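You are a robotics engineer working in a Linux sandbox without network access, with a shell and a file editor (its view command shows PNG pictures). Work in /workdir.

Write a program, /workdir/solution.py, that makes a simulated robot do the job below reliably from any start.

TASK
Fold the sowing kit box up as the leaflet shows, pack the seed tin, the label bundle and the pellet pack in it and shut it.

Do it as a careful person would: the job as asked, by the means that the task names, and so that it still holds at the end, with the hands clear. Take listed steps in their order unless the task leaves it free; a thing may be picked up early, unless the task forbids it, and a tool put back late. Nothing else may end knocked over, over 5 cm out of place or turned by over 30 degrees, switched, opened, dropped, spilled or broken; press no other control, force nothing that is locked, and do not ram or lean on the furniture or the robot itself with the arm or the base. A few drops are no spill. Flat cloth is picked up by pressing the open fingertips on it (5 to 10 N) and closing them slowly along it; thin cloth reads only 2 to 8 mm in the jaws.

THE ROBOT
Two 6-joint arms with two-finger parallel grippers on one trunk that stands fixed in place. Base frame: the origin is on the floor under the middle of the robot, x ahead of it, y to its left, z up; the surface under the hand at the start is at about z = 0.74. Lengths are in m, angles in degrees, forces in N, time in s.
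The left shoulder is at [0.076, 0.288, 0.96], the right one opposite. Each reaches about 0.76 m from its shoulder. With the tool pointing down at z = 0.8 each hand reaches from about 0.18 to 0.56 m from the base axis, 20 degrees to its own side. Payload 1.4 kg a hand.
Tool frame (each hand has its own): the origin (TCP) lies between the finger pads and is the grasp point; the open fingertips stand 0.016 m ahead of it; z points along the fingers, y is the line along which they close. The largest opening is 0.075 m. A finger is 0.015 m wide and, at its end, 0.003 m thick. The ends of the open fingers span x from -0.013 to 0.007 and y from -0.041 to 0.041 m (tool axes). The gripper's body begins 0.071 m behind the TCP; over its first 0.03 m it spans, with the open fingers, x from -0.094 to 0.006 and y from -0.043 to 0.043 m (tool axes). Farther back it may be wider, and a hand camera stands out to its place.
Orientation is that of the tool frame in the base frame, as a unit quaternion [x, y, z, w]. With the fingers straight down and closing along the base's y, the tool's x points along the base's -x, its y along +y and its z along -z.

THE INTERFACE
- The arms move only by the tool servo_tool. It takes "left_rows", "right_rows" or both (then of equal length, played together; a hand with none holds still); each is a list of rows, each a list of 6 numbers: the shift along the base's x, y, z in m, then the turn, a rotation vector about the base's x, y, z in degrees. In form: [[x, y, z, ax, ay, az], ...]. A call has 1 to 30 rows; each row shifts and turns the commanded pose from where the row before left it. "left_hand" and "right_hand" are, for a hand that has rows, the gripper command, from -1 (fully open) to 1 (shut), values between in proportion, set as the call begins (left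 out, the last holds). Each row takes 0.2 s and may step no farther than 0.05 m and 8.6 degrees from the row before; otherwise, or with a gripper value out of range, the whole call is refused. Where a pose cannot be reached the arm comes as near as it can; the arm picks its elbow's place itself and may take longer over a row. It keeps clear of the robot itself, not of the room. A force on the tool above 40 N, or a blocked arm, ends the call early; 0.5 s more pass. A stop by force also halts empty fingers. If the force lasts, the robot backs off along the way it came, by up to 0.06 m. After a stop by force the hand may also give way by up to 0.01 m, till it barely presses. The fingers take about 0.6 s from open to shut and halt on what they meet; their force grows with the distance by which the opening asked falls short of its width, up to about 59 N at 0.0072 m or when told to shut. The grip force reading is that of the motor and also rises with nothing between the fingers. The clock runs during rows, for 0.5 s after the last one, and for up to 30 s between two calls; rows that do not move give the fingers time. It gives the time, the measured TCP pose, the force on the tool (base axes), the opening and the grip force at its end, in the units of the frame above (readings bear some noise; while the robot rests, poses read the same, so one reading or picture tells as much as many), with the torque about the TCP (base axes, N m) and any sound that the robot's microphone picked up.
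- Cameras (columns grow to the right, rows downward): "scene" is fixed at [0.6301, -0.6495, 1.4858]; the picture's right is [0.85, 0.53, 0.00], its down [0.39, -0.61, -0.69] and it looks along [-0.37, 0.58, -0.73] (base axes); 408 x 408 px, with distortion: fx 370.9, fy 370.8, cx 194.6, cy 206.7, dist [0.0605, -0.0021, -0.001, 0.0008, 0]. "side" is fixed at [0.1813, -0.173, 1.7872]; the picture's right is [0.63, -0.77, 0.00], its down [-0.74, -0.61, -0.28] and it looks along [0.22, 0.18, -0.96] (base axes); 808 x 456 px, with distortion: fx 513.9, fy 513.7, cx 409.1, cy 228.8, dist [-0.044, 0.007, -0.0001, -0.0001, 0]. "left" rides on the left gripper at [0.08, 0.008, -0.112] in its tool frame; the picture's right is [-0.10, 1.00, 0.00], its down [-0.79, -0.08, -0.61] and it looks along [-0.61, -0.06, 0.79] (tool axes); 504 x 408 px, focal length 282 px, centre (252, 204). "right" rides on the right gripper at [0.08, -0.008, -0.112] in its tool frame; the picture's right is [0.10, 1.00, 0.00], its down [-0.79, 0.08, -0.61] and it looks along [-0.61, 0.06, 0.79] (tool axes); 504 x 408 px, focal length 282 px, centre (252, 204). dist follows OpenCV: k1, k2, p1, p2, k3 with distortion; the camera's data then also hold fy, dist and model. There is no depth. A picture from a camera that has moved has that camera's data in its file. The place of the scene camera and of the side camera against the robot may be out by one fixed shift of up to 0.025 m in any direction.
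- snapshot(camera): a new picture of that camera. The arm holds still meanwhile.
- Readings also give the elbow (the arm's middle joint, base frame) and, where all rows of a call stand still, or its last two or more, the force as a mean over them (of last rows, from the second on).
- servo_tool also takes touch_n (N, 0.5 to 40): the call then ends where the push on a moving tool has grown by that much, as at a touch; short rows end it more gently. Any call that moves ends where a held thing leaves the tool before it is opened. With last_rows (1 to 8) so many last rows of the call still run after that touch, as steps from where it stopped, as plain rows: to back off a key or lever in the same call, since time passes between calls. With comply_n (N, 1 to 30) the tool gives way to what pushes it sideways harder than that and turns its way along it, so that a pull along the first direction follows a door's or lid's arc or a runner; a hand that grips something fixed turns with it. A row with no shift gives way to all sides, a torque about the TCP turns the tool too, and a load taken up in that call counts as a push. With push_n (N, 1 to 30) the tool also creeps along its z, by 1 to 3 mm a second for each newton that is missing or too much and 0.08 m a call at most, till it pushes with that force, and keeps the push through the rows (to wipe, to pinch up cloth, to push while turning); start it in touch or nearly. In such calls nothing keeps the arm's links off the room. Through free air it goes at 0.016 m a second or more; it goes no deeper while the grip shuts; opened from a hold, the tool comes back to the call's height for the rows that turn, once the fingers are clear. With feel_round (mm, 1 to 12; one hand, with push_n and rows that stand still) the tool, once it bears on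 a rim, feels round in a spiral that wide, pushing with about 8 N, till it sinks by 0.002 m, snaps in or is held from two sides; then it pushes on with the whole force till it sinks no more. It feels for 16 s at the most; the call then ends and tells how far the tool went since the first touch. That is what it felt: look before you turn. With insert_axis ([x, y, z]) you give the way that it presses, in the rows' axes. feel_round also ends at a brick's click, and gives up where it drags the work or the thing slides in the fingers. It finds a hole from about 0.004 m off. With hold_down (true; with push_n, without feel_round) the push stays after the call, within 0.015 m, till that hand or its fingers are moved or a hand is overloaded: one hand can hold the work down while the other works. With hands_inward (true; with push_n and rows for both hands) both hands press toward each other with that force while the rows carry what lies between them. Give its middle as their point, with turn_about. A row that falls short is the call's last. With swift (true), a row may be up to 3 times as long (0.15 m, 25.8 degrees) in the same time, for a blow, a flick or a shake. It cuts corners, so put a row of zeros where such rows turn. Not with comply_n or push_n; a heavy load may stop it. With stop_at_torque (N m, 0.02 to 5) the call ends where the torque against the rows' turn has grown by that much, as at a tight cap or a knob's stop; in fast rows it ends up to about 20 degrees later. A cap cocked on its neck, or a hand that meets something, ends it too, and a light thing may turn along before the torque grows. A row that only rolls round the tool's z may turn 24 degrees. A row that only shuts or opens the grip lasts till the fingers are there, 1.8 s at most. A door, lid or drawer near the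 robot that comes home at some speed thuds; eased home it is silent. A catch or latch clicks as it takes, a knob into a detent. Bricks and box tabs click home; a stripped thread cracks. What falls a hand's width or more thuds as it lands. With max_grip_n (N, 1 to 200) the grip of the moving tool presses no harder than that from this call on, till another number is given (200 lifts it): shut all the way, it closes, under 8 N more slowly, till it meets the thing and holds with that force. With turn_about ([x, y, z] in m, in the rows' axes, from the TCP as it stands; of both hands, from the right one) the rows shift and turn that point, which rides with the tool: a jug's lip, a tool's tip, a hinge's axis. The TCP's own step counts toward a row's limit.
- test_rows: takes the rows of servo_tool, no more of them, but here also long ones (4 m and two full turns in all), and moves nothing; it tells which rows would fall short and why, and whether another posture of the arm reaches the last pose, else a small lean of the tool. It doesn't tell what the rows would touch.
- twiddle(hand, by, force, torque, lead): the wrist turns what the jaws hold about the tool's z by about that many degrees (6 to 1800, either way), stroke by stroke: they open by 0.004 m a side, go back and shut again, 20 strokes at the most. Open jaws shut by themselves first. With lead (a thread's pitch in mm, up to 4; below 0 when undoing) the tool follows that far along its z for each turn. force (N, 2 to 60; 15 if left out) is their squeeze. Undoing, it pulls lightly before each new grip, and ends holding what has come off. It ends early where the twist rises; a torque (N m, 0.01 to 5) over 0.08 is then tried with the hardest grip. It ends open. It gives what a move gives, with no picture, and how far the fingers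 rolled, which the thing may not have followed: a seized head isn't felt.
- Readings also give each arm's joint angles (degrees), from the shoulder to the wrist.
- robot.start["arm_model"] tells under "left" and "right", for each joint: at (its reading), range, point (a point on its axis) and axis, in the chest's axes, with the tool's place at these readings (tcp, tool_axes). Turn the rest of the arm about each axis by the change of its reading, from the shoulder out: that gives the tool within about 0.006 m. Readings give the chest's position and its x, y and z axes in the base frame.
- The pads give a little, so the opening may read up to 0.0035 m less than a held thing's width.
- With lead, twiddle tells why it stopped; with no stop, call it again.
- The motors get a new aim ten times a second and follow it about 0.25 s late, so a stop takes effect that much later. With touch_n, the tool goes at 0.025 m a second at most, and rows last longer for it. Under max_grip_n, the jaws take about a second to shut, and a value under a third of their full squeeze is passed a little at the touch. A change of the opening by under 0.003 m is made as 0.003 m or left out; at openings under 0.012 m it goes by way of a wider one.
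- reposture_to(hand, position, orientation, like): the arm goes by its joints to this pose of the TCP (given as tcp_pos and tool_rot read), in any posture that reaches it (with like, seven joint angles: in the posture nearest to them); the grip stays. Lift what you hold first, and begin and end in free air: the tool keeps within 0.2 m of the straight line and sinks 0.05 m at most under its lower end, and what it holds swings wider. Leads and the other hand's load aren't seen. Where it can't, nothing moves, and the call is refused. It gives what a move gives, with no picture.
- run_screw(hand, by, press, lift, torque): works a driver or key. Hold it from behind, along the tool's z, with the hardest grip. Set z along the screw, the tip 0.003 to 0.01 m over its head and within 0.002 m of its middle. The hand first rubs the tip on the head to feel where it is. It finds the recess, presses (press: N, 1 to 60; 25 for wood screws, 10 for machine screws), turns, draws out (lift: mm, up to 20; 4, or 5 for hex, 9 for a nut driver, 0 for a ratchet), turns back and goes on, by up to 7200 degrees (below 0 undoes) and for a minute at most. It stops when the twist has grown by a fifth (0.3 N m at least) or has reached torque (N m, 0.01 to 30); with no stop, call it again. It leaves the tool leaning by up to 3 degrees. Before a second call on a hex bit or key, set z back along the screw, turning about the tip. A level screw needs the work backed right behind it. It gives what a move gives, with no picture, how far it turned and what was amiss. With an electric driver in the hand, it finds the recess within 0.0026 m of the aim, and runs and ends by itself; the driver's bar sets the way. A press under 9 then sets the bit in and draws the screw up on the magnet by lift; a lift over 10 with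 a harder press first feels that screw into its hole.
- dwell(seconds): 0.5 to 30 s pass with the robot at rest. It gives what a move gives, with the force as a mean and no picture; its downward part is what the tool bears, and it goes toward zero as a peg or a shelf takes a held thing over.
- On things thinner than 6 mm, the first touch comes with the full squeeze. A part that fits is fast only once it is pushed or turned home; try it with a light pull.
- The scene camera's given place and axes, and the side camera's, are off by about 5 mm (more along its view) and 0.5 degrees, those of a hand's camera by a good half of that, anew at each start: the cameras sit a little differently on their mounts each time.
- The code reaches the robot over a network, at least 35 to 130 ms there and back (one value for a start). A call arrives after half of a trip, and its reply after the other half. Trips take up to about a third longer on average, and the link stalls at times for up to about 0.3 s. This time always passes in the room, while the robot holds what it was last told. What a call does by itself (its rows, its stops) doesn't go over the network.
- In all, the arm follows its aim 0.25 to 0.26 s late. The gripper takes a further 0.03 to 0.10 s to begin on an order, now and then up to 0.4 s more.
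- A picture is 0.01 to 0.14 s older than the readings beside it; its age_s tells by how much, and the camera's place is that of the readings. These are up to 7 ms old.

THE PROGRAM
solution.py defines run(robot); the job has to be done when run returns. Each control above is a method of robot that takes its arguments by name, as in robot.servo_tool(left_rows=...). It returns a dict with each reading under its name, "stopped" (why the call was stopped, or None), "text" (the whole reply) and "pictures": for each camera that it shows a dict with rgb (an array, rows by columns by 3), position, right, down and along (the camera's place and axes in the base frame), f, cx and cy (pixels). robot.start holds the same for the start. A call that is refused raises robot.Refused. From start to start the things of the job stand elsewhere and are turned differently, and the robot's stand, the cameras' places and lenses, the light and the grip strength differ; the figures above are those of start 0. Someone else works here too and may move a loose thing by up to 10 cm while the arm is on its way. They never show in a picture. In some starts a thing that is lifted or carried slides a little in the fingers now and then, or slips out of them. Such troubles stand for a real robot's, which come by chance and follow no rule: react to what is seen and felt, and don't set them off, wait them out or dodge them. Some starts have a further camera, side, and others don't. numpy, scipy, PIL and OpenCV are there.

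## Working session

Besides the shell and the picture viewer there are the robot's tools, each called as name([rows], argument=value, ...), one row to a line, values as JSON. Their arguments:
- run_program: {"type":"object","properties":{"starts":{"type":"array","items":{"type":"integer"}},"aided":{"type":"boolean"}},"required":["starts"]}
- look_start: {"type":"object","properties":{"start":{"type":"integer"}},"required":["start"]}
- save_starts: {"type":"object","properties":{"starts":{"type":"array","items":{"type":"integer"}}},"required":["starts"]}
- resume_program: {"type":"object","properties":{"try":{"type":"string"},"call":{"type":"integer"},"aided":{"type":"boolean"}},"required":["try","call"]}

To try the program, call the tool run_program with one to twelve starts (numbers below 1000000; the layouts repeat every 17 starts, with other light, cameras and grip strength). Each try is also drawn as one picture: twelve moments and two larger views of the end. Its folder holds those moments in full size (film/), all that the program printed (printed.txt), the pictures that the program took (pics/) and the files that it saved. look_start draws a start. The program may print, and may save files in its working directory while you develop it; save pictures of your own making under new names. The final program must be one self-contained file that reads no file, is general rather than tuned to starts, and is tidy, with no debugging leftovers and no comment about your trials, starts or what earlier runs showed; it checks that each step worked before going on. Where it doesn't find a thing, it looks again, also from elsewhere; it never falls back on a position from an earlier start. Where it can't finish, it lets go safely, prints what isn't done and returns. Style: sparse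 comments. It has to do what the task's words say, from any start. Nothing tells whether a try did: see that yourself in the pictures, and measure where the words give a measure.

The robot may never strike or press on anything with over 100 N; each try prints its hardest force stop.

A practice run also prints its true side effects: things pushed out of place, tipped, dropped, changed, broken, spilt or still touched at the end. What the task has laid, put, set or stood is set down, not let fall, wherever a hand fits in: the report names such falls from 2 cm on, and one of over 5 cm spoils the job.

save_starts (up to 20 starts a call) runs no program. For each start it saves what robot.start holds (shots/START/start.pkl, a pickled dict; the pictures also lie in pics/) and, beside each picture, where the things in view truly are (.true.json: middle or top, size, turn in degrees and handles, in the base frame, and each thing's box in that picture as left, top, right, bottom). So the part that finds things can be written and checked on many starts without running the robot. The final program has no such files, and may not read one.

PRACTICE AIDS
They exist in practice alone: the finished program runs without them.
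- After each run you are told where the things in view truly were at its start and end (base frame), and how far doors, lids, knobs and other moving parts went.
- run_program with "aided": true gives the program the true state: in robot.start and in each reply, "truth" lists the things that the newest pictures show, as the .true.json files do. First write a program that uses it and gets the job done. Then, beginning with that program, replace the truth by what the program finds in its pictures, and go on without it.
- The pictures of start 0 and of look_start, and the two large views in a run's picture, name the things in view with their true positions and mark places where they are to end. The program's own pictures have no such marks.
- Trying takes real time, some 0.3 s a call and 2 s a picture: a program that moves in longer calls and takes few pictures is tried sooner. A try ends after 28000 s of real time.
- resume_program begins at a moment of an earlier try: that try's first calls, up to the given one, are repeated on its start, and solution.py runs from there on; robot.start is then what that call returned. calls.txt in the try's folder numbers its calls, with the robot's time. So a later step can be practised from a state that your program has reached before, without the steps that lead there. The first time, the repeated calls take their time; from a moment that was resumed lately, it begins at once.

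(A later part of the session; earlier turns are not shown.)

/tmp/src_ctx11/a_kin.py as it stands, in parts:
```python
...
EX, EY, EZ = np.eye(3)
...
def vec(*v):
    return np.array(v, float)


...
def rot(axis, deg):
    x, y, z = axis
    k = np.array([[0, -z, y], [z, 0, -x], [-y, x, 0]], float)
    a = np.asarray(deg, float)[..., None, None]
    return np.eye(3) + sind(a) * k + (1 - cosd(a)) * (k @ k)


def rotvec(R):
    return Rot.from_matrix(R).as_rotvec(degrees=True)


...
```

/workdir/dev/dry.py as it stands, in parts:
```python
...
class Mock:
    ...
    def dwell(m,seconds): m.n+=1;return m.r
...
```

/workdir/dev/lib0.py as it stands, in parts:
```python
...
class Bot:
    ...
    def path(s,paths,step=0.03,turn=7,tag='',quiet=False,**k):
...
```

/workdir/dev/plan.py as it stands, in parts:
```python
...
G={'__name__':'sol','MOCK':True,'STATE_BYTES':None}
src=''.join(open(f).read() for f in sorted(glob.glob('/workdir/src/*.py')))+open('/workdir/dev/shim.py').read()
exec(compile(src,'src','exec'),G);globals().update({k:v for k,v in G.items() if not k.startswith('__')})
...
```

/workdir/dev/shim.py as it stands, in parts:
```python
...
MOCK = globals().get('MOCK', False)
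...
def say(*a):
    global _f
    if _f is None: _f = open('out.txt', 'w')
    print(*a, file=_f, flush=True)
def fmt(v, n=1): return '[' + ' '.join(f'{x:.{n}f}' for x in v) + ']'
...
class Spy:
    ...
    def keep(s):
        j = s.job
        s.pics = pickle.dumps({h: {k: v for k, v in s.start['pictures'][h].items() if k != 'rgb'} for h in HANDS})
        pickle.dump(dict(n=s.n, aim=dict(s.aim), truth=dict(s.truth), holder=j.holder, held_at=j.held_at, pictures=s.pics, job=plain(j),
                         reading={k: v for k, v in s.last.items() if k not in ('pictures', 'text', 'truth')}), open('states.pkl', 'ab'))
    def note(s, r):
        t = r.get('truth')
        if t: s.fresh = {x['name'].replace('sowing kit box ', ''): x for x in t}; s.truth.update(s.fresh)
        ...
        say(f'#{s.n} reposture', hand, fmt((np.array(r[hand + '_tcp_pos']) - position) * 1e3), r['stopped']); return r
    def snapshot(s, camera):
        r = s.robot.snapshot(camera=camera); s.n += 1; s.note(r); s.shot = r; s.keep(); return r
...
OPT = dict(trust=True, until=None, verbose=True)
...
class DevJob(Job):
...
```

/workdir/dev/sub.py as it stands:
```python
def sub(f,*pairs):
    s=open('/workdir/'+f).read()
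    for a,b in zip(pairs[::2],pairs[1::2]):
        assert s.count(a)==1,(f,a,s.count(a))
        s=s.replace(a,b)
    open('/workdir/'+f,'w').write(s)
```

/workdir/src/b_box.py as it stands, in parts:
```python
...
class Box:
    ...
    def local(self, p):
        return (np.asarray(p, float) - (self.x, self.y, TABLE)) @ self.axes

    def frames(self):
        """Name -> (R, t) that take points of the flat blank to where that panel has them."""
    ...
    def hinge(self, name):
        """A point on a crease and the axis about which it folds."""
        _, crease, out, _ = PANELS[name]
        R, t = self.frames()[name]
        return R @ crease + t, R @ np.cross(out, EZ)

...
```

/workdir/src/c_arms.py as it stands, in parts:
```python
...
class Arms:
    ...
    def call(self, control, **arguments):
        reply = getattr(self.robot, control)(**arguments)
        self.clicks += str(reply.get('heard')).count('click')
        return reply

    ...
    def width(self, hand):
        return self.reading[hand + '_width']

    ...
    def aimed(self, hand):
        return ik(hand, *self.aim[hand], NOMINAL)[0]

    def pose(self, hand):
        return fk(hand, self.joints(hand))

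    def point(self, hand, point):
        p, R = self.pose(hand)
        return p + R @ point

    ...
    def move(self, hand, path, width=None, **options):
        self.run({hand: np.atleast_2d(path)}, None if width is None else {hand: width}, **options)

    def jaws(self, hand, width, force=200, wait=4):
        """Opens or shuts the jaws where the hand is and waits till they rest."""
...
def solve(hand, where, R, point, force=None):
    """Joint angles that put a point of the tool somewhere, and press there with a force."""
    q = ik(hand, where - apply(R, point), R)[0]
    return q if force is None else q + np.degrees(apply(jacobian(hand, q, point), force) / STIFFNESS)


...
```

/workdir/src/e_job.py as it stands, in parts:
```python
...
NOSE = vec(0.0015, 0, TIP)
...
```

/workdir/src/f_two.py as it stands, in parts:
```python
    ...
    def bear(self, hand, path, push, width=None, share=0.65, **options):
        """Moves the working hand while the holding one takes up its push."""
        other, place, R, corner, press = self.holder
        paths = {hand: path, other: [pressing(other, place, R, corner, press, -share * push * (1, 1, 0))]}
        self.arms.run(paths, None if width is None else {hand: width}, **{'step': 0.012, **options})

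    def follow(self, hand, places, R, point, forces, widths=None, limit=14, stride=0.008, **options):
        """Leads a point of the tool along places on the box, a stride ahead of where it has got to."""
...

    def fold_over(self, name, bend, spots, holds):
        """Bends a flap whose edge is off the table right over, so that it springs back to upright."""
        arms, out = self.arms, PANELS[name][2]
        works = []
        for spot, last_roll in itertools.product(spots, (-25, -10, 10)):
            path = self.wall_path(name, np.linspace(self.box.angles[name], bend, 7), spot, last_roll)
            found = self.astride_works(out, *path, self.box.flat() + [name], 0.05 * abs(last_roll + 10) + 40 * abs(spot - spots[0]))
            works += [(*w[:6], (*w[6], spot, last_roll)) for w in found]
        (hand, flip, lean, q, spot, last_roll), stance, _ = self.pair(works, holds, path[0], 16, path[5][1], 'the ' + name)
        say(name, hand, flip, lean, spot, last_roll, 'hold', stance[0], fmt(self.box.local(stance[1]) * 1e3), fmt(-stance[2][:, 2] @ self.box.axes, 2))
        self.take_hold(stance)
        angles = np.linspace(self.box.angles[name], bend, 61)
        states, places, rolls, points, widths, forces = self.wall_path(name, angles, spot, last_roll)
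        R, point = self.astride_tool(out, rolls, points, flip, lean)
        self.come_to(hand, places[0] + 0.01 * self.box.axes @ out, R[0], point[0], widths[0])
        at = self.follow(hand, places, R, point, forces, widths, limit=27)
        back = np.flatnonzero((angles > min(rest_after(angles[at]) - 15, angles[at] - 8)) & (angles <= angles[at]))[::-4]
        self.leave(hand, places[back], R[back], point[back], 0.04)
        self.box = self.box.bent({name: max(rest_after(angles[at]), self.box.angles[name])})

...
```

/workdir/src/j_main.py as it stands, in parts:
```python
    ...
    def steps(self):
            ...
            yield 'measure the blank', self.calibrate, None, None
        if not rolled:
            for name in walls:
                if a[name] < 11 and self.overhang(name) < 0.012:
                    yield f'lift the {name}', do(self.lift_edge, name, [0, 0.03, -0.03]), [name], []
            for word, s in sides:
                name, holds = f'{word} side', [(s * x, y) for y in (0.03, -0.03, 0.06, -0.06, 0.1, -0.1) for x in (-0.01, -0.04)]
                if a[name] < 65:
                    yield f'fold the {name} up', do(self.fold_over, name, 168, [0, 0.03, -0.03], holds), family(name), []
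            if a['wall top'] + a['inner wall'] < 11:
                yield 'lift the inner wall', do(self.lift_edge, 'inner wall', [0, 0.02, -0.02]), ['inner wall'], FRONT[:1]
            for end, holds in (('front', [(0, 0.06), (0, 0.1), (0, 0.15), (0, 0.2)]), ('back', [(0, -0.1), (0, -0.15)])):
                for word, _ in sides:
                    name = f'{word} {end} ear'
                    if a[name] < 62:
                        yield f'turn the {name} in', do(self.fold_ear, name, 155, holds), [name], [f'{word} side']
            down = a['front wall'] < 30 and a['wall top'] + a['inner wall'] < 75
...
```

```bash
cd /workdir && python - <<'E'
import sys;sys.path.insert(0,'dev')
from sub import sub
sub('src/f_two.py',"def fold_over(self, name, bend, spots, holds):","def fold_over(self, name, bend, spots, holds, seconds=0):",
"""        at = self.follow(hand, places, R, point, forces, widths, limit=27)
""","""        at = self.follow(hand, places, R, point, forces, widths, limit=27)
        if seconds:
            arms.call('dwell', seconds=seconds)
""")
sub('src/j_main.py',"name, 168, [0, 0.03, -0.03], holds)","name, 168, [0, 0.03, -0.03], holds, 12)")
sub('dev/shim.py',"    def snapshot(s, camera):","""    def dwell(s, seconds):
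        r = s.robot.dwell(seconds=seconds); s.n += 1; s.note(r); s.last = r; s.keep(); say(f'#{s.n} dwell', r.get('heard', '')); return r
    def snapshot(s, camera):""")
E
cat > dev/t15.py <<'E'
def tabs(job):
    b=job.spy.box(); R,t=b.frames()['inner wall']; a=job.spy.truth
    return f"   TAB {fmt(b.local(R@vec(0,-0.1808,0.0015)+t)[1:]*1e3,1)} FW {a['front wall']['now']} WT {a['wall top']['now']} IW {a['inner wall']['now']} clicks {job.arms.clicks}"
def rock(job,hand,grip,peak,press):
    arms,box=job.arms,job.box
    axis=box.hinge('front wall')[1]; R=arms.pose(hand)[1]; pivot=NOSE-0.017*EZ
    place=arms.point(hand,pivot)
    arms.jaws(hand,0,grip); say(tabs(job))
    for roll in np.linspace(0,peak,7)[1:]:
        job.bear(hand,[solve(hand,place,rot(axis,roll)@R,pivot,-press*min(roll/12,1)*EZ)]*2,np.zeros(3))
        say(tabs(job),'aim',roll,'is',round(rotvec(arms.pose(hand)[1]@R.T)@axis,1))
    here=arms.point(hand,pivot); Rn=arms.pose(hand)[1]
    arms.move(hand,[arms.aimed(hand)],arms.width(hand)+0.005,max_grip_n=200); say(tabs(job))
    arms.move(hand,solve(hand,here,Rn,pivot),0.05,step=0.01); say(tabs(job))
    arms.move(hand,solve(hand,here+0.07*EZ,R,pivot),step=0.015); say(tabs(job))
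_run=run
def run(robot):
    OPT.update(until='roll')
    if MOCK or abs(robot.start['right_width']-0.0085)<0.002:
        job=DevJob(robot)
        rock(job,'right',32,30,8)
    else: _run(robot)
E
./mk dev/t15.py 0 065_start0:505 061_start0:99
```

```text
dry ok, calls 11
```

```bash
cd /workdir && wc -l src/*.py && cat dev/t15.py && cat src/f_two.py
```

```text
   180 src/a_kin.py
   176 src/b_box.py
   135 src/c_arms.py
   387 src/d_eyes.py
   126 src/e_job.py
   404 src/f_two.py
   186 src/g_lid.py
   173 src/h_items.py
    89 src/i_look.py
   132 src/j_main.py
  1988 total
def tabs(job):
    b=job.spy.box(); R,t=b.frames()['inner wall']; a=job.spy.truth
    return f"   TAB {fmt(b.local(R@vec(0,-0.1808,0.0015)+t)[1:]*1e3,1)} FW {a['front wall']['now']} WT {a['wall top']['now']} IW {a['inner wall']['now']} clicks {job.arms.clicks}"
def rock(job,hand,grip,peak,press):
    arms,box=job.arms,job.box
    axis=box.hinge('front wall')[1]; R=arms.pose(hand)[1]; pivot=NOSE-0.017*EZ
    place=arms.point(hand,pivot)
    arms.jaws(hand,0,grip); say(tabs(job))
    for roll in np.linspace(0,peak,7)[1:]:
        job.bear(hand,[solve(hand,place,rot(axis,roll)@R,pivot,-press*min(roll/12,1)*EZ)]*2,np.zeros(3))
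        say(tabs(job),'aim',roll,'is',round(rotvec(arms.pose(hand)[1]@R.T)@axis,1))
    here=arms.point(hand,pivot); Rn=arms.pose(hand)[1]
    arms.move(hand,[arms.aimed(hand)],arms.width(hand)+0.005,max_grip_n=200); say(tabs(job))
    arms.move(hand,solve(hand,here,Rn,pivot),0.05,step=0.01); say(tabs(job))
    arms.move(hand,solve(hand,here+0.07*EZ,R,pivot),step=0.015); say(tabs(job))
_run=run
def run(robot):
    OPT.update(until='roll')
    if MOCK or abs(robot.start['right_width']-0.0085)<0.002:
        job=DevJob(robot)
        rock(job,'right',32,30,8)
    else: _run(robot)

    def stances(self, hand, spots, states, press):
        """Ways to press on the card with shut fingers, the best first: quality, joints, place, axes and corner."""
        places = self.box.world(np.c_[spots, np.full(len(spots), CARD)])
        q, margin = ik(hand, places[:, None] - apply(UPRIGHT, LOWEST), UPRIGHT)
        spot, i = np.nonzero((margin > 7) & (self.on_table(places) > 0.015)[:, None])
        q = q[spot, i]
        room = np.minimum(np.minimum(margin[spot, i] - 4, 20), self.rooms(hand, q, 0, raised(states)))
        quality = room - 0.3 * spot - 8 * (1 + UPRIGHT[i, 2, 2]) - np.maximum(press - most_press(hand, q, LOWEST[i]), 0)
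        best = np.argsort(np.where(room > 3, -quality, np.inf))[:min((room > 3).sum(), 300)]
        return quality[best], q[best], places[spot[best]], UPRIGHT[i[best]], LOWEST[i[best]]

    def pair(self, works, spots, states, press, push, what):
        """The best way for one hand to work while the other holds against its push.
        Works are (room, cost, hand, joints, aimed joints, width, result)."""
        best, result, holds = -np.inf, None, {}
        works = [(room, cost + self.whim(), *rest) for room, cost, *rest in works]
        for room, cost, hand, q, aims, width, value in sorted(works, key=lambda w: w[1] - worth(w[0]))[:120]:
            other = OTHER[hand]
            if worth(room) - cost <= best:
                break
            if other not in holds:
                quality, joints, *stance = self.stances(other, spots, states, press)
                aimed = pressing(other, *stance, press, -0.65 * push * (1, 1, 0))
                holds[other] = np.minimum(quality, joint_room(aimed) + 4), arm_spheres(other, joints, 0), arm_spheres(other, aimed, 0), stance
            quality, spheres, aimed, (places, R, corners) = holds[other]
            middle = fk(hand, q)[0].mean(0)
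            twist = np.abs(np.cross(middle - places, push)[:, 2])
            crossed = np.maximum(SIDE[hand] * (places[:, 1] - middle[1]) + 0.04, 0)
            merit = 0.4 * quality - 240 * np.maximum(twist - 0.25, 0) ** 2 - 100 * crossed - 8 - cost
            k = np.flatnonzero(worth(room) + merit > best)
            if len(k):
                way = np.vstack([q, *[moved(hand, q[n], 0.06 * EZ) for n in (0, len(q) // 2)]])
                gap = np.minimum(sphere_gap(arm_spheres(hand, way, width), spheres[k]).min(0) - 0.012,
                                 sphere_gap(arm_spheres(hand, aims, width), aimed[k]).min(0) + 0.002)
                total = worth(np.minimum(500 * gap, room)) + merit[k]
                if total.max() > best:
                    best, i = total.max(), k[np.argmax(total)]
                    result = value, (other, places[i], R[i], corners[i], press), best
        if result is None:
            raise OutOfReach(f'no way to reach {what} with both hands')
        return result

    def hold(self, hand, place, R, point, press):
        arms = self.arms
        self.travel(hand, solve(hand, place + 0.07 * EZ, R, point), 0)
        lead = arms.settle(hand, place + 0.008 * EZ, R, point, 0.003)
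        arms.move(hand, solve(hand, place + lead, R, point, -3 * EZ), step=0.004)
        place = np.r_[arms.point(hand, point)[:2], place[2]]
        arms.move(hand, pressing(hand, place, R, point, press), step=0.012)
        self.holder = hand, place, R, point, press
        self.held_at = arms.point(hand, point)

    def let_go(self):
        if not self.holder:
            return
        hand, place, R, point, _ = self.holder
        self.holder = None
        place = np.r_[self.arms.point(hand, point)[:2], place[2]]
        self.arms.move(hand, [solve(hand, place + h * EZ, R, point) for h in (0, 0.02, 0.07)], step=0.02)

    def slid(self):
        hand, _, _, point, _ = self.holder
        return (self.arms.point(hand, point) - self.held_at) * (1, 1, 0)

    def bear(self, hand, path, push, width=None, share=0.65, **options):
        """Moves the working hand while the holding one takes up its push."""
        other, place, R, corner, press = self.holder
        paths = {hand: path, other: [pressing(other, place, R, corner, press, -share * push * (1, 1, 0))]}
        self.arms.run(paths, None if width is None else {hand: width}, **{'step': 0.012, **options})

    def follow(self, hand, places, R, point, forces, widths=None, limit=14, stride=0.008, **options):
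        """Leads a point of the tool along places on the box, a stride ahead of where it has got to."""
        arms = self.arms
        way = np.r_[0, np.cumsum(np.linalg.norm(np.diff(places, axis=0), axis=1))]
        lead, felt, goal, stuck = np.zeros(6), forces[0], 0, 0
        for _ in range(int(2 * way[-1] / stride) + 6):
            aim = solve(hand, places[goal] + self.slid(), R[goal], point[goal], forces[goal]) + lead
            self.bear(hand, [aim], felt, None if widths is None else widths[goal], **options)
            here, felt = arms.point(hand, point[goal]) - self.slid(), arms.force(hand, point[goal])
            at = np.argmin(np.linalg.norm(places - here, axis=1))
            say('      err', goal, at, fmt((places[goal] - here) @ self.box.axes * 1e3, 0), 'slid', fmt(self.slid() @ self.box.axes * 1e3, 0), 'ff', fmt(forces[goal] @ self.box.axes), 'felt', fmt(felt @ self.box.axes))
            stuck += np.linalg.norm(felt) > limit or -felt[2] > most_press(hand, arms.joints(hand), point[goal]) - 1
            if way[at] > way[-1] - 0.0015 or stuck > 1:
                break
            if not stuck:
                lead += 0.75 * (solve(hand, places[goal] + self.slid(), R[goal], point[goal]) - arms.joints(hand))
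                goal = min(np.searchsorted(way, way[at] + stride), len(way) - 1)
        return at

    def touching(self, box, name, spot, R, shape):
        """Where the tool must be to touch the outer face of a panel with its nose over a spot; and the point that touches."""
        _, crease, out, outline = PANELS[name]
        axes, t = box.frames()[name]
        local = axes.T @ R
        p = np.r_[spot, 0] - local @ shape[0]
        points = p[:, None] + shape @ np.swapaxes(local, 1, 2)
        over = ((points[..., :2] > outline.min(0) - 0.007) & (points[..., :2] < outline.max(0) + 0.007)).all(-1)
        depth = np.where(over, points[..., 2], -1)
        p[:, 2] -= depth.max(1)
        weight = np.exp((depth - depth.max(1, keepdims=True)) / 0.0005)
        return p @ axes.T + t, (weight @ shape) / weight.sum(1, keepdims=True)

    def pushing(self, box, creases, place):
        """The force at a place that holds these creases as the box has them."""
        levers = [np.cross(axis, place - point) for point, axis in map(box.hinge, creases)]
        moments = [self.box.spring(n, box.angles[n]) for n in creases]
        return np.linalg.lstsq(np.r_[levers, 0.006 * np.eye(3)], np.r_[moments, 0, 0, 0], rcond=None)[0]

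    def take_hold(self, stance):
        self.park(OTHER[stance[0]])
        self.hold(*stance)

    def push(self, name, states, spot, creases, spots, press=20):
        """Pushes a panel through these states with shut fingers."""
        box, arms = self.box, self.arms
        angles = vec(*[s.angles[name] for s in states])
        way = box.hinge(name)[1][2]
        turns = (0, 0.45, 0.8) if abs(way) > 0.5 else (0,)
        azimuth, tilt, spin, turn = grid(range(0, 360, 45), (0, 15, 30, 42), range(0, 360, 30), turns)
        shape, works = finger_points(0), []
        for hand in HANDS:
            keep = np.arange(len(spin))
            score = np.full(len(spin), 20.0)
            cost = 0.08 * tilt
            joints = np.zeros((len(spin), 6, 6))
            for k, n in enumerate(np.linspace(0, len(states) - 1, 6).round().astype(int)):
                R = leaning(azimuth[keep], tilt[keep], spin[keep] + way * turn[keep] * angles[n])
                p, point = self.touching(states[n], name, spot, R, shape)
                joints[keep, k], margin = ik(hand, p, R)
                ok = margin > 4
                keep, margin, point = keep[ok], margin[ok], point[ok]
                room = self.rooms(hand, joints[keep, k], 0, states[n].slabs([name]), tip=-1)
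                score[keep] = np.minimum(score[keep], np.minimum(margin, room))
                stand_off = apply(R[ok], point - NOSE) @ states[n].frames()[name][0][:, 2]
                cost[keep] += (140 if k < 4 else 50) * np.maximum(stand_off - 0.008, 0)
                keep = keep[score[keep] > 2]
            works += [(score[i], cost[i], hand, joints[i], joints[i], 0, (hand, i)) for i in keep]
        middle = states[len(states) // 2]
        place = middle.frames()[name][0] @ np.r_[spot, 0] + middle.frames()[name][1]
        (hand, i), stance, _ = self.pair(works, spots, states[::len(states) // 4], press, self.pushing(middle, creases, place), 'the ' + name)
        say(name, hand, azimuth[i], tilt[i], spin[i], turn[i], 'hold', stance[0], fmt(box.local(stance[1]) * 1e3), fmt(-stance[2][:, 2], 2))
        R = leaning(azimuth[i], tilt[i], spin[i] + way * turn[i] * angles)
        p, point = map(np.concatenate, zip(*[self.touching(s, name, spot, r[None], shape) for s, r in zip(states, R)]))
        places = p + apply(R, point)
        say('   contact', fmt(np.linalg.norm(point - NOSE, axis=1)[::6] * 1e3, 0), fmt([1e3 * (r @ (c - NOSE)) @ s.frames()[name][0][:, 2] for r, c, s in zip(R, point, states)][::6], 0))
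        forces = [0.8 * self.pushing(s, creases, c) for s, c in zip(states, places)]
        self.take_hold(stance)
        start = places[0] - 0.016 * states[0].frames()[name][0][:, 2]
        self.travel(hand, solve(hand, start + 0.05 * EZ, R[0], point[0]), 0)
        arms.move(hand, solve(hand, start, R[0], point[0]), step=0.015)
        self.follow(hand, places, R, point, forces)
        back = np.flatnonzero(angles > rest_after(angles[-1]) - 35)[::-4]
        path = [solve(hand, places[k], R[k], point[k]) for k in back]
        last = back[-1]
        arms.move(hand, path + [solve(hand, places[last] + 0.05 * EZ, R[last], point[last])], step=0.02)

    def fold_ear(self, name, bend, spots):
        box = self.box
        side, crease, out, _ = PANELS[name]
        spot = vec(np.sign(crease[0]) * 0.099, crease[1] + 0.044 * out[1])
        states = [box.bent({name: a, side: np.interp(a, (0, 40, 150), (box.angles[side], min(box.angles[side], 81), min(box.angles[side], 81) - 4))}) for a in np.linspace(box.angles[name], bend, 49)]
        self.push(name, states, spot, [name], spots)
        self.box = box.bent({name: rest_after(bend)})

    def right_side(self, name, spots):
        box = self.box
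        states = [box.bent({name: a}) for a in np.linspace(box.angles[name], 92, 13)]
        self.push(name, states, vec(np.sign(PANELS[name][1][0]) * 0.118, 0), [name], spots)
        self.righted.add(name)

    def astride_works(self, out, states, places, rolls, points, widths, forces, skip, cost=0.0):
        """The ways to lead a finger along places with the jaws across a crease."""
        works = []
        for hand, flip, lean in itertools.product(HANDS, (1, -1), range(-40, 41, 10)):
            R, point = self.astride_tool(out, rolls, points, flip, lean)
            q, margin = ik(hand, places - apply(R, point), R)
            if margin.min() > 3:
                aims = solve(hand, places, R, point, forces)
                room = min(self.rooms(hand, a, w, s.slabs(skip)) for a, w, s in zip(q, widths, states))
                room = min(room, margin.min(), joint_room(aims).min() + 4, 500 * trunk_gap(arm_spheres(hand, aims, WIDE)).min() + 4, 20)
                works.append((room, 0.15 * abs(lean) + cost, hand, q, aims, np.mean(widths), (hand, flip, lean, q)))
        return works

    def astride_tool(self, out, rolls, points, flip, lean):
        corner = low_corner(self.box.axes @ astride(out, 0, lean, flip))
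        return self.box.axes @ astride(out, rolls, lean, flip), points * (1, flip, 1) + corner * EX

    def edge_path(self, name, states, spot, rolls, widths, bites):
        """How the outer finger carries a flap by its edge through these states, its tip so far below that edge."""
        _, crease, out, _ = PANELS[name]
        frames = [s.frames()[name] for s in states]
        edge = edge_of(name) + spot * np.cross(out, EZ)
        edges, radial = vec(*[t + R @ edge for R, t in frames]), vec(*[R @ out for R, _ in frames])
        slope = wrap(np.degrees(np.arctan2(radial[:, 2], radial @ self.box.axes @ out)) - 90) + 90
        floor = TABLE + np.where(self.on_table(edges) < -0.01, -0.007, 0.004)
        bites = np.minimum(bites, np.where(slope < 90, (edges[:, 2] - floor) / cosd(rolls), 1))
        down = np.where((slope > 90 + rolls)[:, None], radial, rot(self.box.hinge(name)[1], rolls) @ EZ)
        return edges - bites[:, None] * down, np.c_[0 * widths, widths / 2, 0 * widths + TIP], edges, radial

    def wall_path(self, name, angles, spot, last_roll):
        states = [self.box.bent({name: a}) for a in angles]
        rolls, widths = np.interp(angles, (3, 17, 50, 130), (-16, -10, -10, last_roll)), np.interp(angles, (3, 17, 45, 90), (0.06, 0.05, 0.05, 0.02))
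        places, points, edges, radial = self.edge_path(name, states, spot, rolls, widths, np.interp(angles, (80, 130), (0.015, 0.008)))
        forces = vec(*[0.8 * self.pushing(s, [name], p) for s, p in zip(states, edges)])
        return states, places, rolls, points, widths, forces - np.interp(angles, (20, 55), (4.5, 0))[:, None] * radial

    def fold_over(self, name, bend, spots, holds, seconds=0):
        """Bends a flap whose edge is off the table right over, so that it springs back to upright."""
        arms, out = self.arms, PANELS[name][2]
        works = []
        for spot, last_roll in itertools.product(spots, (-25, -10, 10)):
            path = self.wall_path(name, np.linspace(self.box.angles[name], bend, 7), spot, last_roll)
            found = self.astride_works(out, *path, self.box.flat() + [name], 0.05 * abs(last_roll + 10) + 40 * abs(spot - spots[0]))
            works += [(*w[:6], (*w[6], spot, last_roll)) for w in found]
        (hand, flip, lean, q, spot, last_roll), stance, _ = self.pair(works, holds, path[0], 16, path[5][1], 'the ' + name)
        say(name, hand, flip, lean, spot, last_roll, 'hold', stance[0], fmt(self.box.local(stance[1]) * 1e3), fmt(-stance[2][:, 2] @ self.box.axes, 2))
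        self.take_hold(stance)
        angles = np.linspace(self.box.angles[name], bend, 61)
        states, places, rolls, points, widths, forces = self.wall_path(name, angles, spot, last_roll)
        R, point = self.astride_tool(out, rolls, points, flip, lean)
        self.come_to(hand, places[0] + 0.01 * self.box.axes @ out, R[0], point[0], widths[0])
        at = self.follow(hand, places, R, point, forces, widths, limit=27)
        if seconds:
            arms.call('dwell', seconds=seconds)
        back = np.flatnonzero((angles > min(rest_after(angles[at]) - 15, angles[at] - 8)) & (angles <= angles[at]))[::-4]
        self.leave(hand, places[back], R[back], point[back], 0.04)
        self.box = self.box.bent({name: max(rest_after(angles[at]), self.box.angles[name])})

    def come_to(self, hand, place, R, point, width):
        self.travel(hand, solve(hand, place + self.slid() + 0.06 * EZ, R, point), width)
        self.arms.settle(hand, place + self.slid(), R, point, 0.003)

    def leave(self, hand, places, R, point, width=None):
        path = [solve(hand, p + self.slid(), r, c) for p, r, c in zip(places, R, point)]
        self.bear(hand, path + [solve(hand, places[-1] + self.slid() + 0.055 * EZ, R[-1], point[-1])], np.zeros(3), width, step=0.02)

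    def front(self, wall, over):
        top = np.interp(over, (0, 120, 180), (0, 25, 65))
        return self.box.but(front_wall=wall, wall_top=top, inner_wall=over - top)

    def raise_front(self, holds):
        arms, angles = self.arms, self.box.angles
        first, begun = angles['front wall'], angles['wall top'] + angles['inner wall']
        wall = np.linspace(first, 92, 61)
        states = [self.front(a, np.interp(a, (first, first + 12, 92), (begun, max(begun, 42), max(begun, 58)))) for a in wall]
        rolls, widths = 0 * wall - 25, 0 * wall + 0.04
        places, points, edges, _ = self.edge_path('inner wall', states, 0, rolls, widths, np.interp(wall, (40, 70), (0.026, 0.018)))
        forces = vec(*[0.8 * self.pushing(s, FRONT, p) for s, p in zip(states, edges)])
        path = [a[::10] for a in (states, places, rolls, points, widths, forces)]
        (hand, flip, lean, q), stance, _ = self.pair(self.astride_works(-EY, *path, FRONT), holds, path[0], 14, forces[30], 'the front wall')
        say('front', hand, flip, lean, 'hold', stance[0], fmt(self.box.local(stance[1]) * 1e3), fmt(-stance[2][:, 2] @ self.box.axes, 2))
        self.take_hold(stance)
        R, point = self.astride_tool(-EY, rolls, points, flip, lean)
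        self.come_to(hand, places[0] - 0.012 * self.box.axes[:, 1], R[0], point[0], 0.04)
        at = self.follow(hand, places, R, point, forces, widths, limit=9, stride=0.012)
        back = np.arange(at, min(at - 1, 14), -4)
        self.leave(hand, places[back], R[back], point[back])
        self.box = self.front(rest_after(wall[at]), 25)

    def roll_path(self):
        """The inner fingertip bears on the inner wall while the outer finger comes to back the front wall.
        A wall that is curled already is first pushed upright by the outer finger."""
        angles, axes = self.box.angles, self.box.axes
        first, begun = angles['front wall'], angles['wall top'] + angles['inner wall']
        curled = begun > 75
        bent = min(begun, 125) if curled else max(begun + 22, 50)
        over = np.r_[np.interp(range(30), (18, 29), (min(begun, bent), bent)), np.linspace(bent, 150, 32)[1:]]
        wall = np.interp(over, (55, 85, 125, 145), (91, 85, 85, 89))
        wall[:30] = np.linspace(first, wall[29], 30)
        rolls = np.interp(over, (100, 150), (-25, 0))
        states = [self.front(a, b) for a, b in zip(wall, over)]
        places = self.on_panel(states, 'inner wall', np.interp(over, (90, 150), (-0.165, -0.17)))
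        jaws = axes @ astride(-EY, rolls, 0, 1)
        outside = np.stack([self.on_panel(states, 'front wall', 0 * wall + y) for y in np.linspace(-0.08, -0.1255, 24)], 1)
        spans = (outside - places[:, None]) @ jaws
        widths = np.where(spans[..., 2] < 0.003, spans[..., 1], 0).max(1)
        forces = vec(*[0.8 * self.pushing(s, FRONT[int(k > 26):], p) for k, (s, p) in enumerate(zip(states, places))])
        backed = np.clip((over - 110) / 25, 0, 1)[:, None]
        forces = forces * (1 - backed) - 4 * backed * EZ
        if curled:
            tips = self.on_panel(states, 'front wall', 0 * wall - 0.115)
            share = np.interp(range(61), (29, 40), (1, 0))
            places += share[:, None] * (tips - WIDE * jaws[..., 1] - places)
            forces += share[:, None] * (vec(*[0.8 * self.pushing(s, FRONT[:1], p) for s, p in zip(states, tips)]) - forces)
            widths += share * (WIDE - widths)
        else:
            widths = np.maximum(widths, np.interp(over, (90, 135), (0.056, 0.03), right=0))
        points = np.c_[0 * widths, -widths / 2 - np.interp(over, (60, 120), (0.003, 0)), 0 * widths + TIP]
        return (states, places, rolls, points, widths, forces), over

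    def roll_front(self, holds):
        """Rolls the wall over the ears, squeezes it shut and rocks it, lightly held, till its tabs drop into their slots."""
        arms, box = self.arms, self.box
        whole, over = self.roll_path()
        _, places, rolls, points, widths, forces = whole
        path = [a[::10] for a in whole]
        works = [(w[0], 4 * w[1], *w[2:]) for w in self.astride_works(-EY, *path, FRONT + ['left front ear', 'right front ear', 'base'])]
        (hand, flip, lean, q), stance, total = self.pair(works, holds, path[0], 14, path[5][3], 'the front wall')
        say('roll', round(total, 1), hand, flip, lean, 'hold', stance[0], fmt(self.box.local(stance[1]) * 1e3), fmt(-stance[2][:, 2] @ self.box.axes, 2))
        self.take_hold(stance)
        self.righted.clear()
        R, point = self.astride_tool(-EY, rolls, points, flip, lean)
        self.come_to(hand, places[0] - 0.014 * box.axes[:, 1] + 0.004 * EZ, R[0], point[0], widths[0])
        at = self.follow(hand, places, R, point, forces, widths, limit=11, max_grip_n=22)
        if over[at] < 118:
            back = np.arange(at, -1, -5)
            self.leave(hand, places[back], R[back], point[back], WIDE)
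            return
        axis, R = box.hinge('front wall')[1], R[-1]
        place = box.world(vec(0, -0.0732, min(arms.point(hand, NOSE)[2] - TABLE, 0.022))) + self.slid()
        self.bear(hand, [solve(hand, place, R, NOSE, -2 * EZ)] * 5, np.zeros(3), 0, max_grip_n=50)
        say('  squeezed', round(arms.jaws(hand, 0, 50) * 1e3, 1))
        place = np.r_[arms.point(hand, NOSE)[:2], TABLE + 0.011]
        arms.jaws(hand, 0.0125)
        for roll, press in ((4, 5), (8, 7), (12, 7), (14, 8), (8, 7), (4, 7), (0, 3)):
            self.bear(hand, [solve(hand, place, rot(axis, roll) @ R, NOSE, -press * EZ)] * 2, np.zeros(3))
        place = arms.point(hand, NOSE) + 0.003 * EZ
        arms.move(hand, solve(hand, place, R, NOSE))
        arms.jaws(hand, 0.06)
        arms.move(hand, [solve(hand, place + h * EZ, rot(axis, roll) @ R, NOSE) for h, roll in ((0.03, 0), (0.08, -15))], step=0.015)
        self.box = box.but(front_wall=90, wall_top=78, inner_wall=102)

    def seat_front(self):
        """Presses on top of the rolled wall, so that its tabs click home."""
        if self.attempt > 1:
            self.roll_front(INSIDE)
        for x in (0, -0.045, 0.045):
            if self.arms.clicks < 2:
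                self.let_go()
                self.press_wall(self.box.world(vec(x, -0.072, 0.052)))
        self.box = self.box.but(front_wall=90, wall_top=81, inner_wall=98)

    def press_wall(self, place):
        box, options = self.box, []
        for hand, azimuth, tilt, spin in itertools.product(HANDS, range(0, 360, 45), (0, 10, 20), (90, 270)):
            R = box.axes @ leaning(azimuth, tilt, spin)
            q, margin = ik(hand, place - R @ NOSE, R)
            keywords = dict(width=0, other=arm_spheres(OTHER[hand], PARK[OTHER[hand]], WIDE))
            options.append((0.3 * tilt + max(25 - most_press(hand, q, NOSE), 0), hand, q[None], margin, keywords, (hand, R)))
        hand, R = self.choose(options, 'the top of the front wall')
        self.take_hold((hand, place, R, NOSE, 6))
        for press in (12, 19, 26):
            self.arms.move(hand, pressing(hand, self.holder[1], R, NOSE, press), step=0.012)

    def overhang(self, name):
        return -self.on_table(self.box.world(edge_of(name)))

    def lift_edge(self, name, spots):
        """One fingertip pins the card at a crease while the other catches the flap's edge and rolls it up."""
        arms, box = self.arms, self.box
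        _, crease, out, _ = PANELS[name]
        inset, reach = 0.003, reach_of(name)
        width, span = reach + inset + 0.012, reach * cosd(box.angles[name]) - 0.005
        parked = {h: arm_spheres(OTHER[h], PARK[OTHER[h]], WIDE) for h in HANDS}
        if -0.013 < self.overhang(name) < 0.004:
            raise OutOfReach(f'the {name} ends at the edge of the table')

        def pad(R, flip, opening, share=1.0):
            return vec(low_corner(R), -flip * (opening / 2 + 0.001) * (2 * share - 1), TIP)

        options = []
        for hand, flip, lean, spot, top in itertools.product(HANDS, (1, -1), range(-28, 29, 7), spots, (55, 48, 42)):
            place = box.world(crease + spot * np.cross(out, EZ) - inset * out + CARD / 2 * EZ)
            R = box.axes @ astride(out, np.linspace(-3, top, 4), lean, flip)
            point = pad(R[0], flip, width)
            q, margin = ik(hand, place - R @ point, R)
            if margin.min() > 2 and self.on_table(place) > 0.016:
                aims = pressing(hand, place, R, point, 20)
                margin = min(margin.min(), joint_room(aims).min() + 3, 500 * trunk_gap(arm_spheres(hand, aims, WIDE)).min())
                weak = max(19 - most_press(hand, q[0], point), 0)
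                cost = lean ** 2 / 40 + 30 * abs(spot - spots[0]) + 1.5 * weak + (55 - top) ** 2 / 30
                keywords = dict(width=width, slabs=box.slabs(box.flat() + [name]), other=parked[hand])
                options.append((cost, hand, q, margin + 7 * (margin > 3), keywords, (hand, flip, lean, top, place)))
        hand, flip, lean, top, place = self.choose(options, 'the ' + name)
        say('lift', name, hand, flip, lean, top, fmt(box.local(place) * 1e3))
        axis, R = box.hinge(name)[1], box.axes @ astride(out, -2.6, lean, flip)

        def at(place, roll, opening, press, share=1.0):
            axes, point = rot(axis, roll) @ R, pad(R, flip, opening, share)
            return pressing(hand, place + axes @ (point - pad(R, flip, opening)), axes, point, press)

        def anchor():
            return arms.point(hand, pad(R, flip, arms.width(hand)))

        self.park(OTHER[hand])
        self.travel(hand, at(place + 0.06 * EZ, 0, width, 0), width)
        lead = arms.settle(hand, place + 0.008 * EZ, R, pad(R, flip, width))
        arms.move(hand, at(place + lead, 0, width, 2), step=0.004)
        arms.move(hand, at(np.r_[anchor()[:2], place[2]], 0, width, 19, 0.6), step=0.012)
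        place = np.r_[anchor()[:2], place[2]] + 0.004 * box.axes @ out
        arms.move(hand, [at(place, 0, span, 19, 0.7)] * 3, span, step=0.003, max_grip_n=26)
        say('  closed', round(arms.width(hand) * 1e3, 1), round(arms.reading[hand + '_grip_force']), 'asked', round(span * 1e3, 1))
        arms.move(hand, [at(anchor(), 0, span, 19, 0.85)] * 3, 0, max_grip_n=15)
        held = arms.width(hand)
        say('  shut', round(held * 1e3, 1), round(arms.reading[hand + '_grip_force']))
        place, roll = anchor(), (top + 3) * (held > span - 0.009)
        arms.move(hand, [at(place, a, held, 19) for a in np.linspace(0, roll, 14)[1:]])
        say('  rolled', round(arms.width(hand) * 1e3, 1), round(arms.reading[hand + '_grip_force']))
        arms.move(hand, at(anchor(), roll, held, 5), min(arms.width(hand) + 0.004, WIDE), step=0.012, max_grip_n=200)
        arms.move(hand, [at(anchor(), roll, width, 3)] * 2, width)
        place = anchor() - 0.004 * box.axes @ out
        arms.move(hand, [at(place + h * EZ, roll * share, width, 0) for h, share in ((0.006, 1), (0.012, 0.6), (0.03, 0.2), (0.07, 0))])
        self.box = box.bent({name: 17})
```

resume_program(try="065_start0", call=505, aided=true)

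```text
start 0: the program ran to its end; ended at 900 s after 11 calls; force stops 0; side effects: kit box is still touched; picture: runs/067_start0/film.png
truly, at the start (base frame, m): sowing kit box middle [0.406, 0.093, 0.741], turned 16.0 degrees; seed tin middle [0.613, -0.158, 0.75], turned 118.0 degrees; sowing kit box inside top [0.406, 0.094, 0.743], turned 16.0 degrees; label bundle middle [0.431, -0.2, 0.749], turned -17.0 degrees; pellet pack middle [0.342, -0.332, 0.75], turned -178.0 degrees; sowing kit box left side middle [0.305, 0.063, 0.741], turned to -0.0 degrees (shut 90.0, open 0.0); sowing kit box left back ear middle [0.277, 0.159, 0.741], turned to 0.0 degrees (shut 90.0, open 0.0); sowing kit box left front ear middle [0.334, -0.036, 0.741], turned to -0.0 degrees (shut 90.0, open 0.0); sowing kit box back wall middle [0.378, 0.189, 0.741], turned to -0.0 degrees (shut 90.0, open 0.0); sowing kit box front wall middle [0.435, -0.004, 0.741], turned to -0.0 degrees (shut 90.0, open 0.0); sowing kit box wall top middle [0.442, -0.03, 0.741], turned to -0.0 degrees (shut 90.0, open 0.0); sowing kit box inner wall middle [0.45, -0.056, 0.741], turned to 0.0 degrees (shut 90.0, open 0.0); sowing kit box right side middle [0.508, 0.122, 0.741], turned to -0.0 degrees (shut 90.0, open 0.0); sowing kit box left lid wing middle [0.258, 0.257, 0.741], turned to 0.0 degrees (shut 90.0, open 0.0); sowing kit box lid middle [0.351, 0.281, 0.741], turned to 0.0 degrees (shut 90.0, open 0.0); sowing kit box right back ear middle [0.479, 0.218, 0.741], turned to 0.0 degrees (shut 90.0, open 0.0)
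truly, at the end (base frame, m): sowing kit box middle [0.386, -0.047, 0.741], turned 2.0 degrees; seed tin middle [0.613, -0.158, 0.75], turned 118.0 degrees; sowing kit box inside top [0.386, -0.045, 0.743], turned 2.0 degrees; label bundle middle [0.447, -0.276, 0.749], turned 0.0 degrees; pellet pack middle [0.342, -0.332, 0.75], turned -178.0 degrees; sowing kit box wall top middle [0.389, -0.12, 0.791], turned to 73.1 degrees (shut 90.0, open 0.0); sowing kit box back wall middle [0.382, 0.054, 0.742], turned to 0.3 degrees (shut 90.0, open 0.0); sowing kit box left back ear middle [0.328, 0.027, 0.766], turned to 82.9 degrees (shut 90.0, open 0.0); sowing kit box right back ear middle [0.439, 0.035, 0.766], turned to 75.5 degrees (shut 90.0, open 0.0); sowing kit box inner wall middle [0.389, -0.117, 0.768], turned to 105.7 degrees (shut 90.0, open 0.0); sowing kit box front wall middle [0.389, -0.124, 0.766], turned to 89.7 degrees (shut 90.0, open 0.0); sowing kit box left front ear middle [0.336, -0.122, 0.766], turned to 89.6 degrees (shut 90.0, open 0.0); sowing kit box left side middle [0.304, -0.05, 0.766], turned to 88.5 degrees (shut 90.0, open 0.0); sowing kit box right front ear middle [0.442, -0.118, 0.766], turned to 89.6 degrees (shut 90.0, open 0.0); sowing kit box right side middle [0.468, -0.044, 0.766], turned to 88.7 degrees (shut 90.0, open 0.0); sowing kit box lid middle [0.379, 0.149, 0.742], turned to -0.4 degrees (shut 90.0, open 0.0)
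truly, parts that move: sowing kit box left side turns from 90 (shut) to 0 (open) degrees: -0 at the start, -0 to 88.7 on the way, 88.5 at the end; sowing kit box left back ear turns from 90 (shut) to 0 (open) degrees: 0 at the start, 0 to 83 on the way, 82.9 at the end; sowing kit box left front ear turns from 90 (shut) to 0 (open) degrees: -0 at the start, -0 to 94.4 on the way, 89.6 at the end; sowing kit box back wall turns from 90 (shut) to 0 (open) degrees: -0 at the start, -0.1 to 1.1 on the way, 0.3 at the end; sowing kit box front wall turns from 90 (shut) to 0 (open) degrees: -0 at the start, -0 to 90.6 on the way, 89.7 at the end; sowing kit box wall top turns from 90 (shut) to 0 (open) degrees: -0 at the start, -0 to 76.4 on the way, 73.1 at the end; sowing kit box inner wall turns from 90 (shut) to 0 (open) degrees: 0 at the start, 0 to 113.9 on the way, 105.7 at the end; sowing kit box right side turns from 90 (shut) to 0 (open) degrees: -0 at the start, -0 to 89.4 on the way, 88.7 at the end
```

```bash
cd /workdir && cat runs/067_start0/out.txt 2>/dev/null | cut -c1-200; echo ---; cat runs/067_start0/printed.txt | cut -c1-200 | tail -30; tail -12 runs/067_start0/calls.txt | cut -c1-250
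```

```text
#506 R[-3 -75 16] w8 f[1 -0 -4]
#507 R[-3 -75 16] w8 f[0 0 -3] 
   TAB [-70.3 3.0] FW 90.2 WT 66.0 IW 113.9 clicks 0
#508 L[-2 43 3] w0 f[-0 -0 -15] R[-4 -74 16] w9 f[1 2 -4] WT=67 IW=113
   TAB [-70.3 2.9] FW 90.5 WT 66.8 IW 113.1 clicks 0 aim 5.0 is 2.9
#509 L[-1 43 3] w0 f[1 -0 -15] R[-5 -74 16] w10 f[2 4 -9] WT=70 IW=110 box 386 -48 2.1
   TAB [-70.2 2.6] FW 90.5 WT 69.6 IW 110.4 clicks 0 aim 10.0 is 6.9
#510 L[-1 43 3] w0 f[0 -1 -15] R[-5 -75 16] w13 f[0 5 -8] FW=91 WT=72 IW=108
   TAB [-70.3 2.3] FW 90.6 WT 72.5 IW 107.7 clicks 0 aim 15.0 is 11.4
#511 L[-1 43 4] w0 f[-1 -0 -15] R[-5 -76 16] w15 f[1 6 -7] WT=74 IW=106
   TAB [-70.3 2.1] FW 90.6 WT 74.2 IW 106.1 clicks 0 aim 20.0 is 15.7
#512 L[-2 43 4] w0 f[-0 -1 -15] R[-5 -77 16] w18 f[1 6 -8] WT=75 IW=105 LS=89 RS=89 box 386 -48 2.0
   TAB [-70.3 2.0] FW 90.6 WT 75.1 IW 105.2 clicks 0 aim 25.0 is 20.1
#513 L[-1 42 4] w0 f[-1 -1 -14] R[-5 -78 18] w21 f[0 5 -8] WT=76 IW=104 BW=1 box 386 -47 2.1 tilt1
   TAB [-70.3 1.8] FW 90.6 WT 76.4 IW 104.0 clicks 0 aim 30.0 is 25.4
#514 R[0 -79 13] w26 f[3 2 -2] FW=90 WT=74 IW=105 BW=0 LS=88 box 386 -47 2.1 the left forearm leant on something, up to 5 N: 
   TAB [-69.1 2.2] FW 90.0 WT 73.6 IW 105.3 clicks 0
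#515 R[-3 -81 16] w50 f[-1 -1 0] WT=73 IW=106 the right forearm leant on something, up to 5 N: 
   TAB [-69.1 2.3] FW 89.7 WT 73.1 IW 105.7 clicks 0
#516 R[-5 -69 83] w50 f[-1 -1 -1] 
   TAB [-69.1 2.3] FW 89.7 WT 73.1 IW 105.7 clicks 0
---
505 884.9 s servo_tool
506 886.4 s servo_tool
507 887.2 s servo_tool
508 888.8 s servo_tool
509 890.3 s servo_tool
510 891.9 s servo_tool
511 893.4 s servo_tool
512 895.0 s servo_tool
513 896.5 s servo_tool
514 897.5 s servo_tool
515 898.8 s servo_tool
516 900.4 s servo_tool
```

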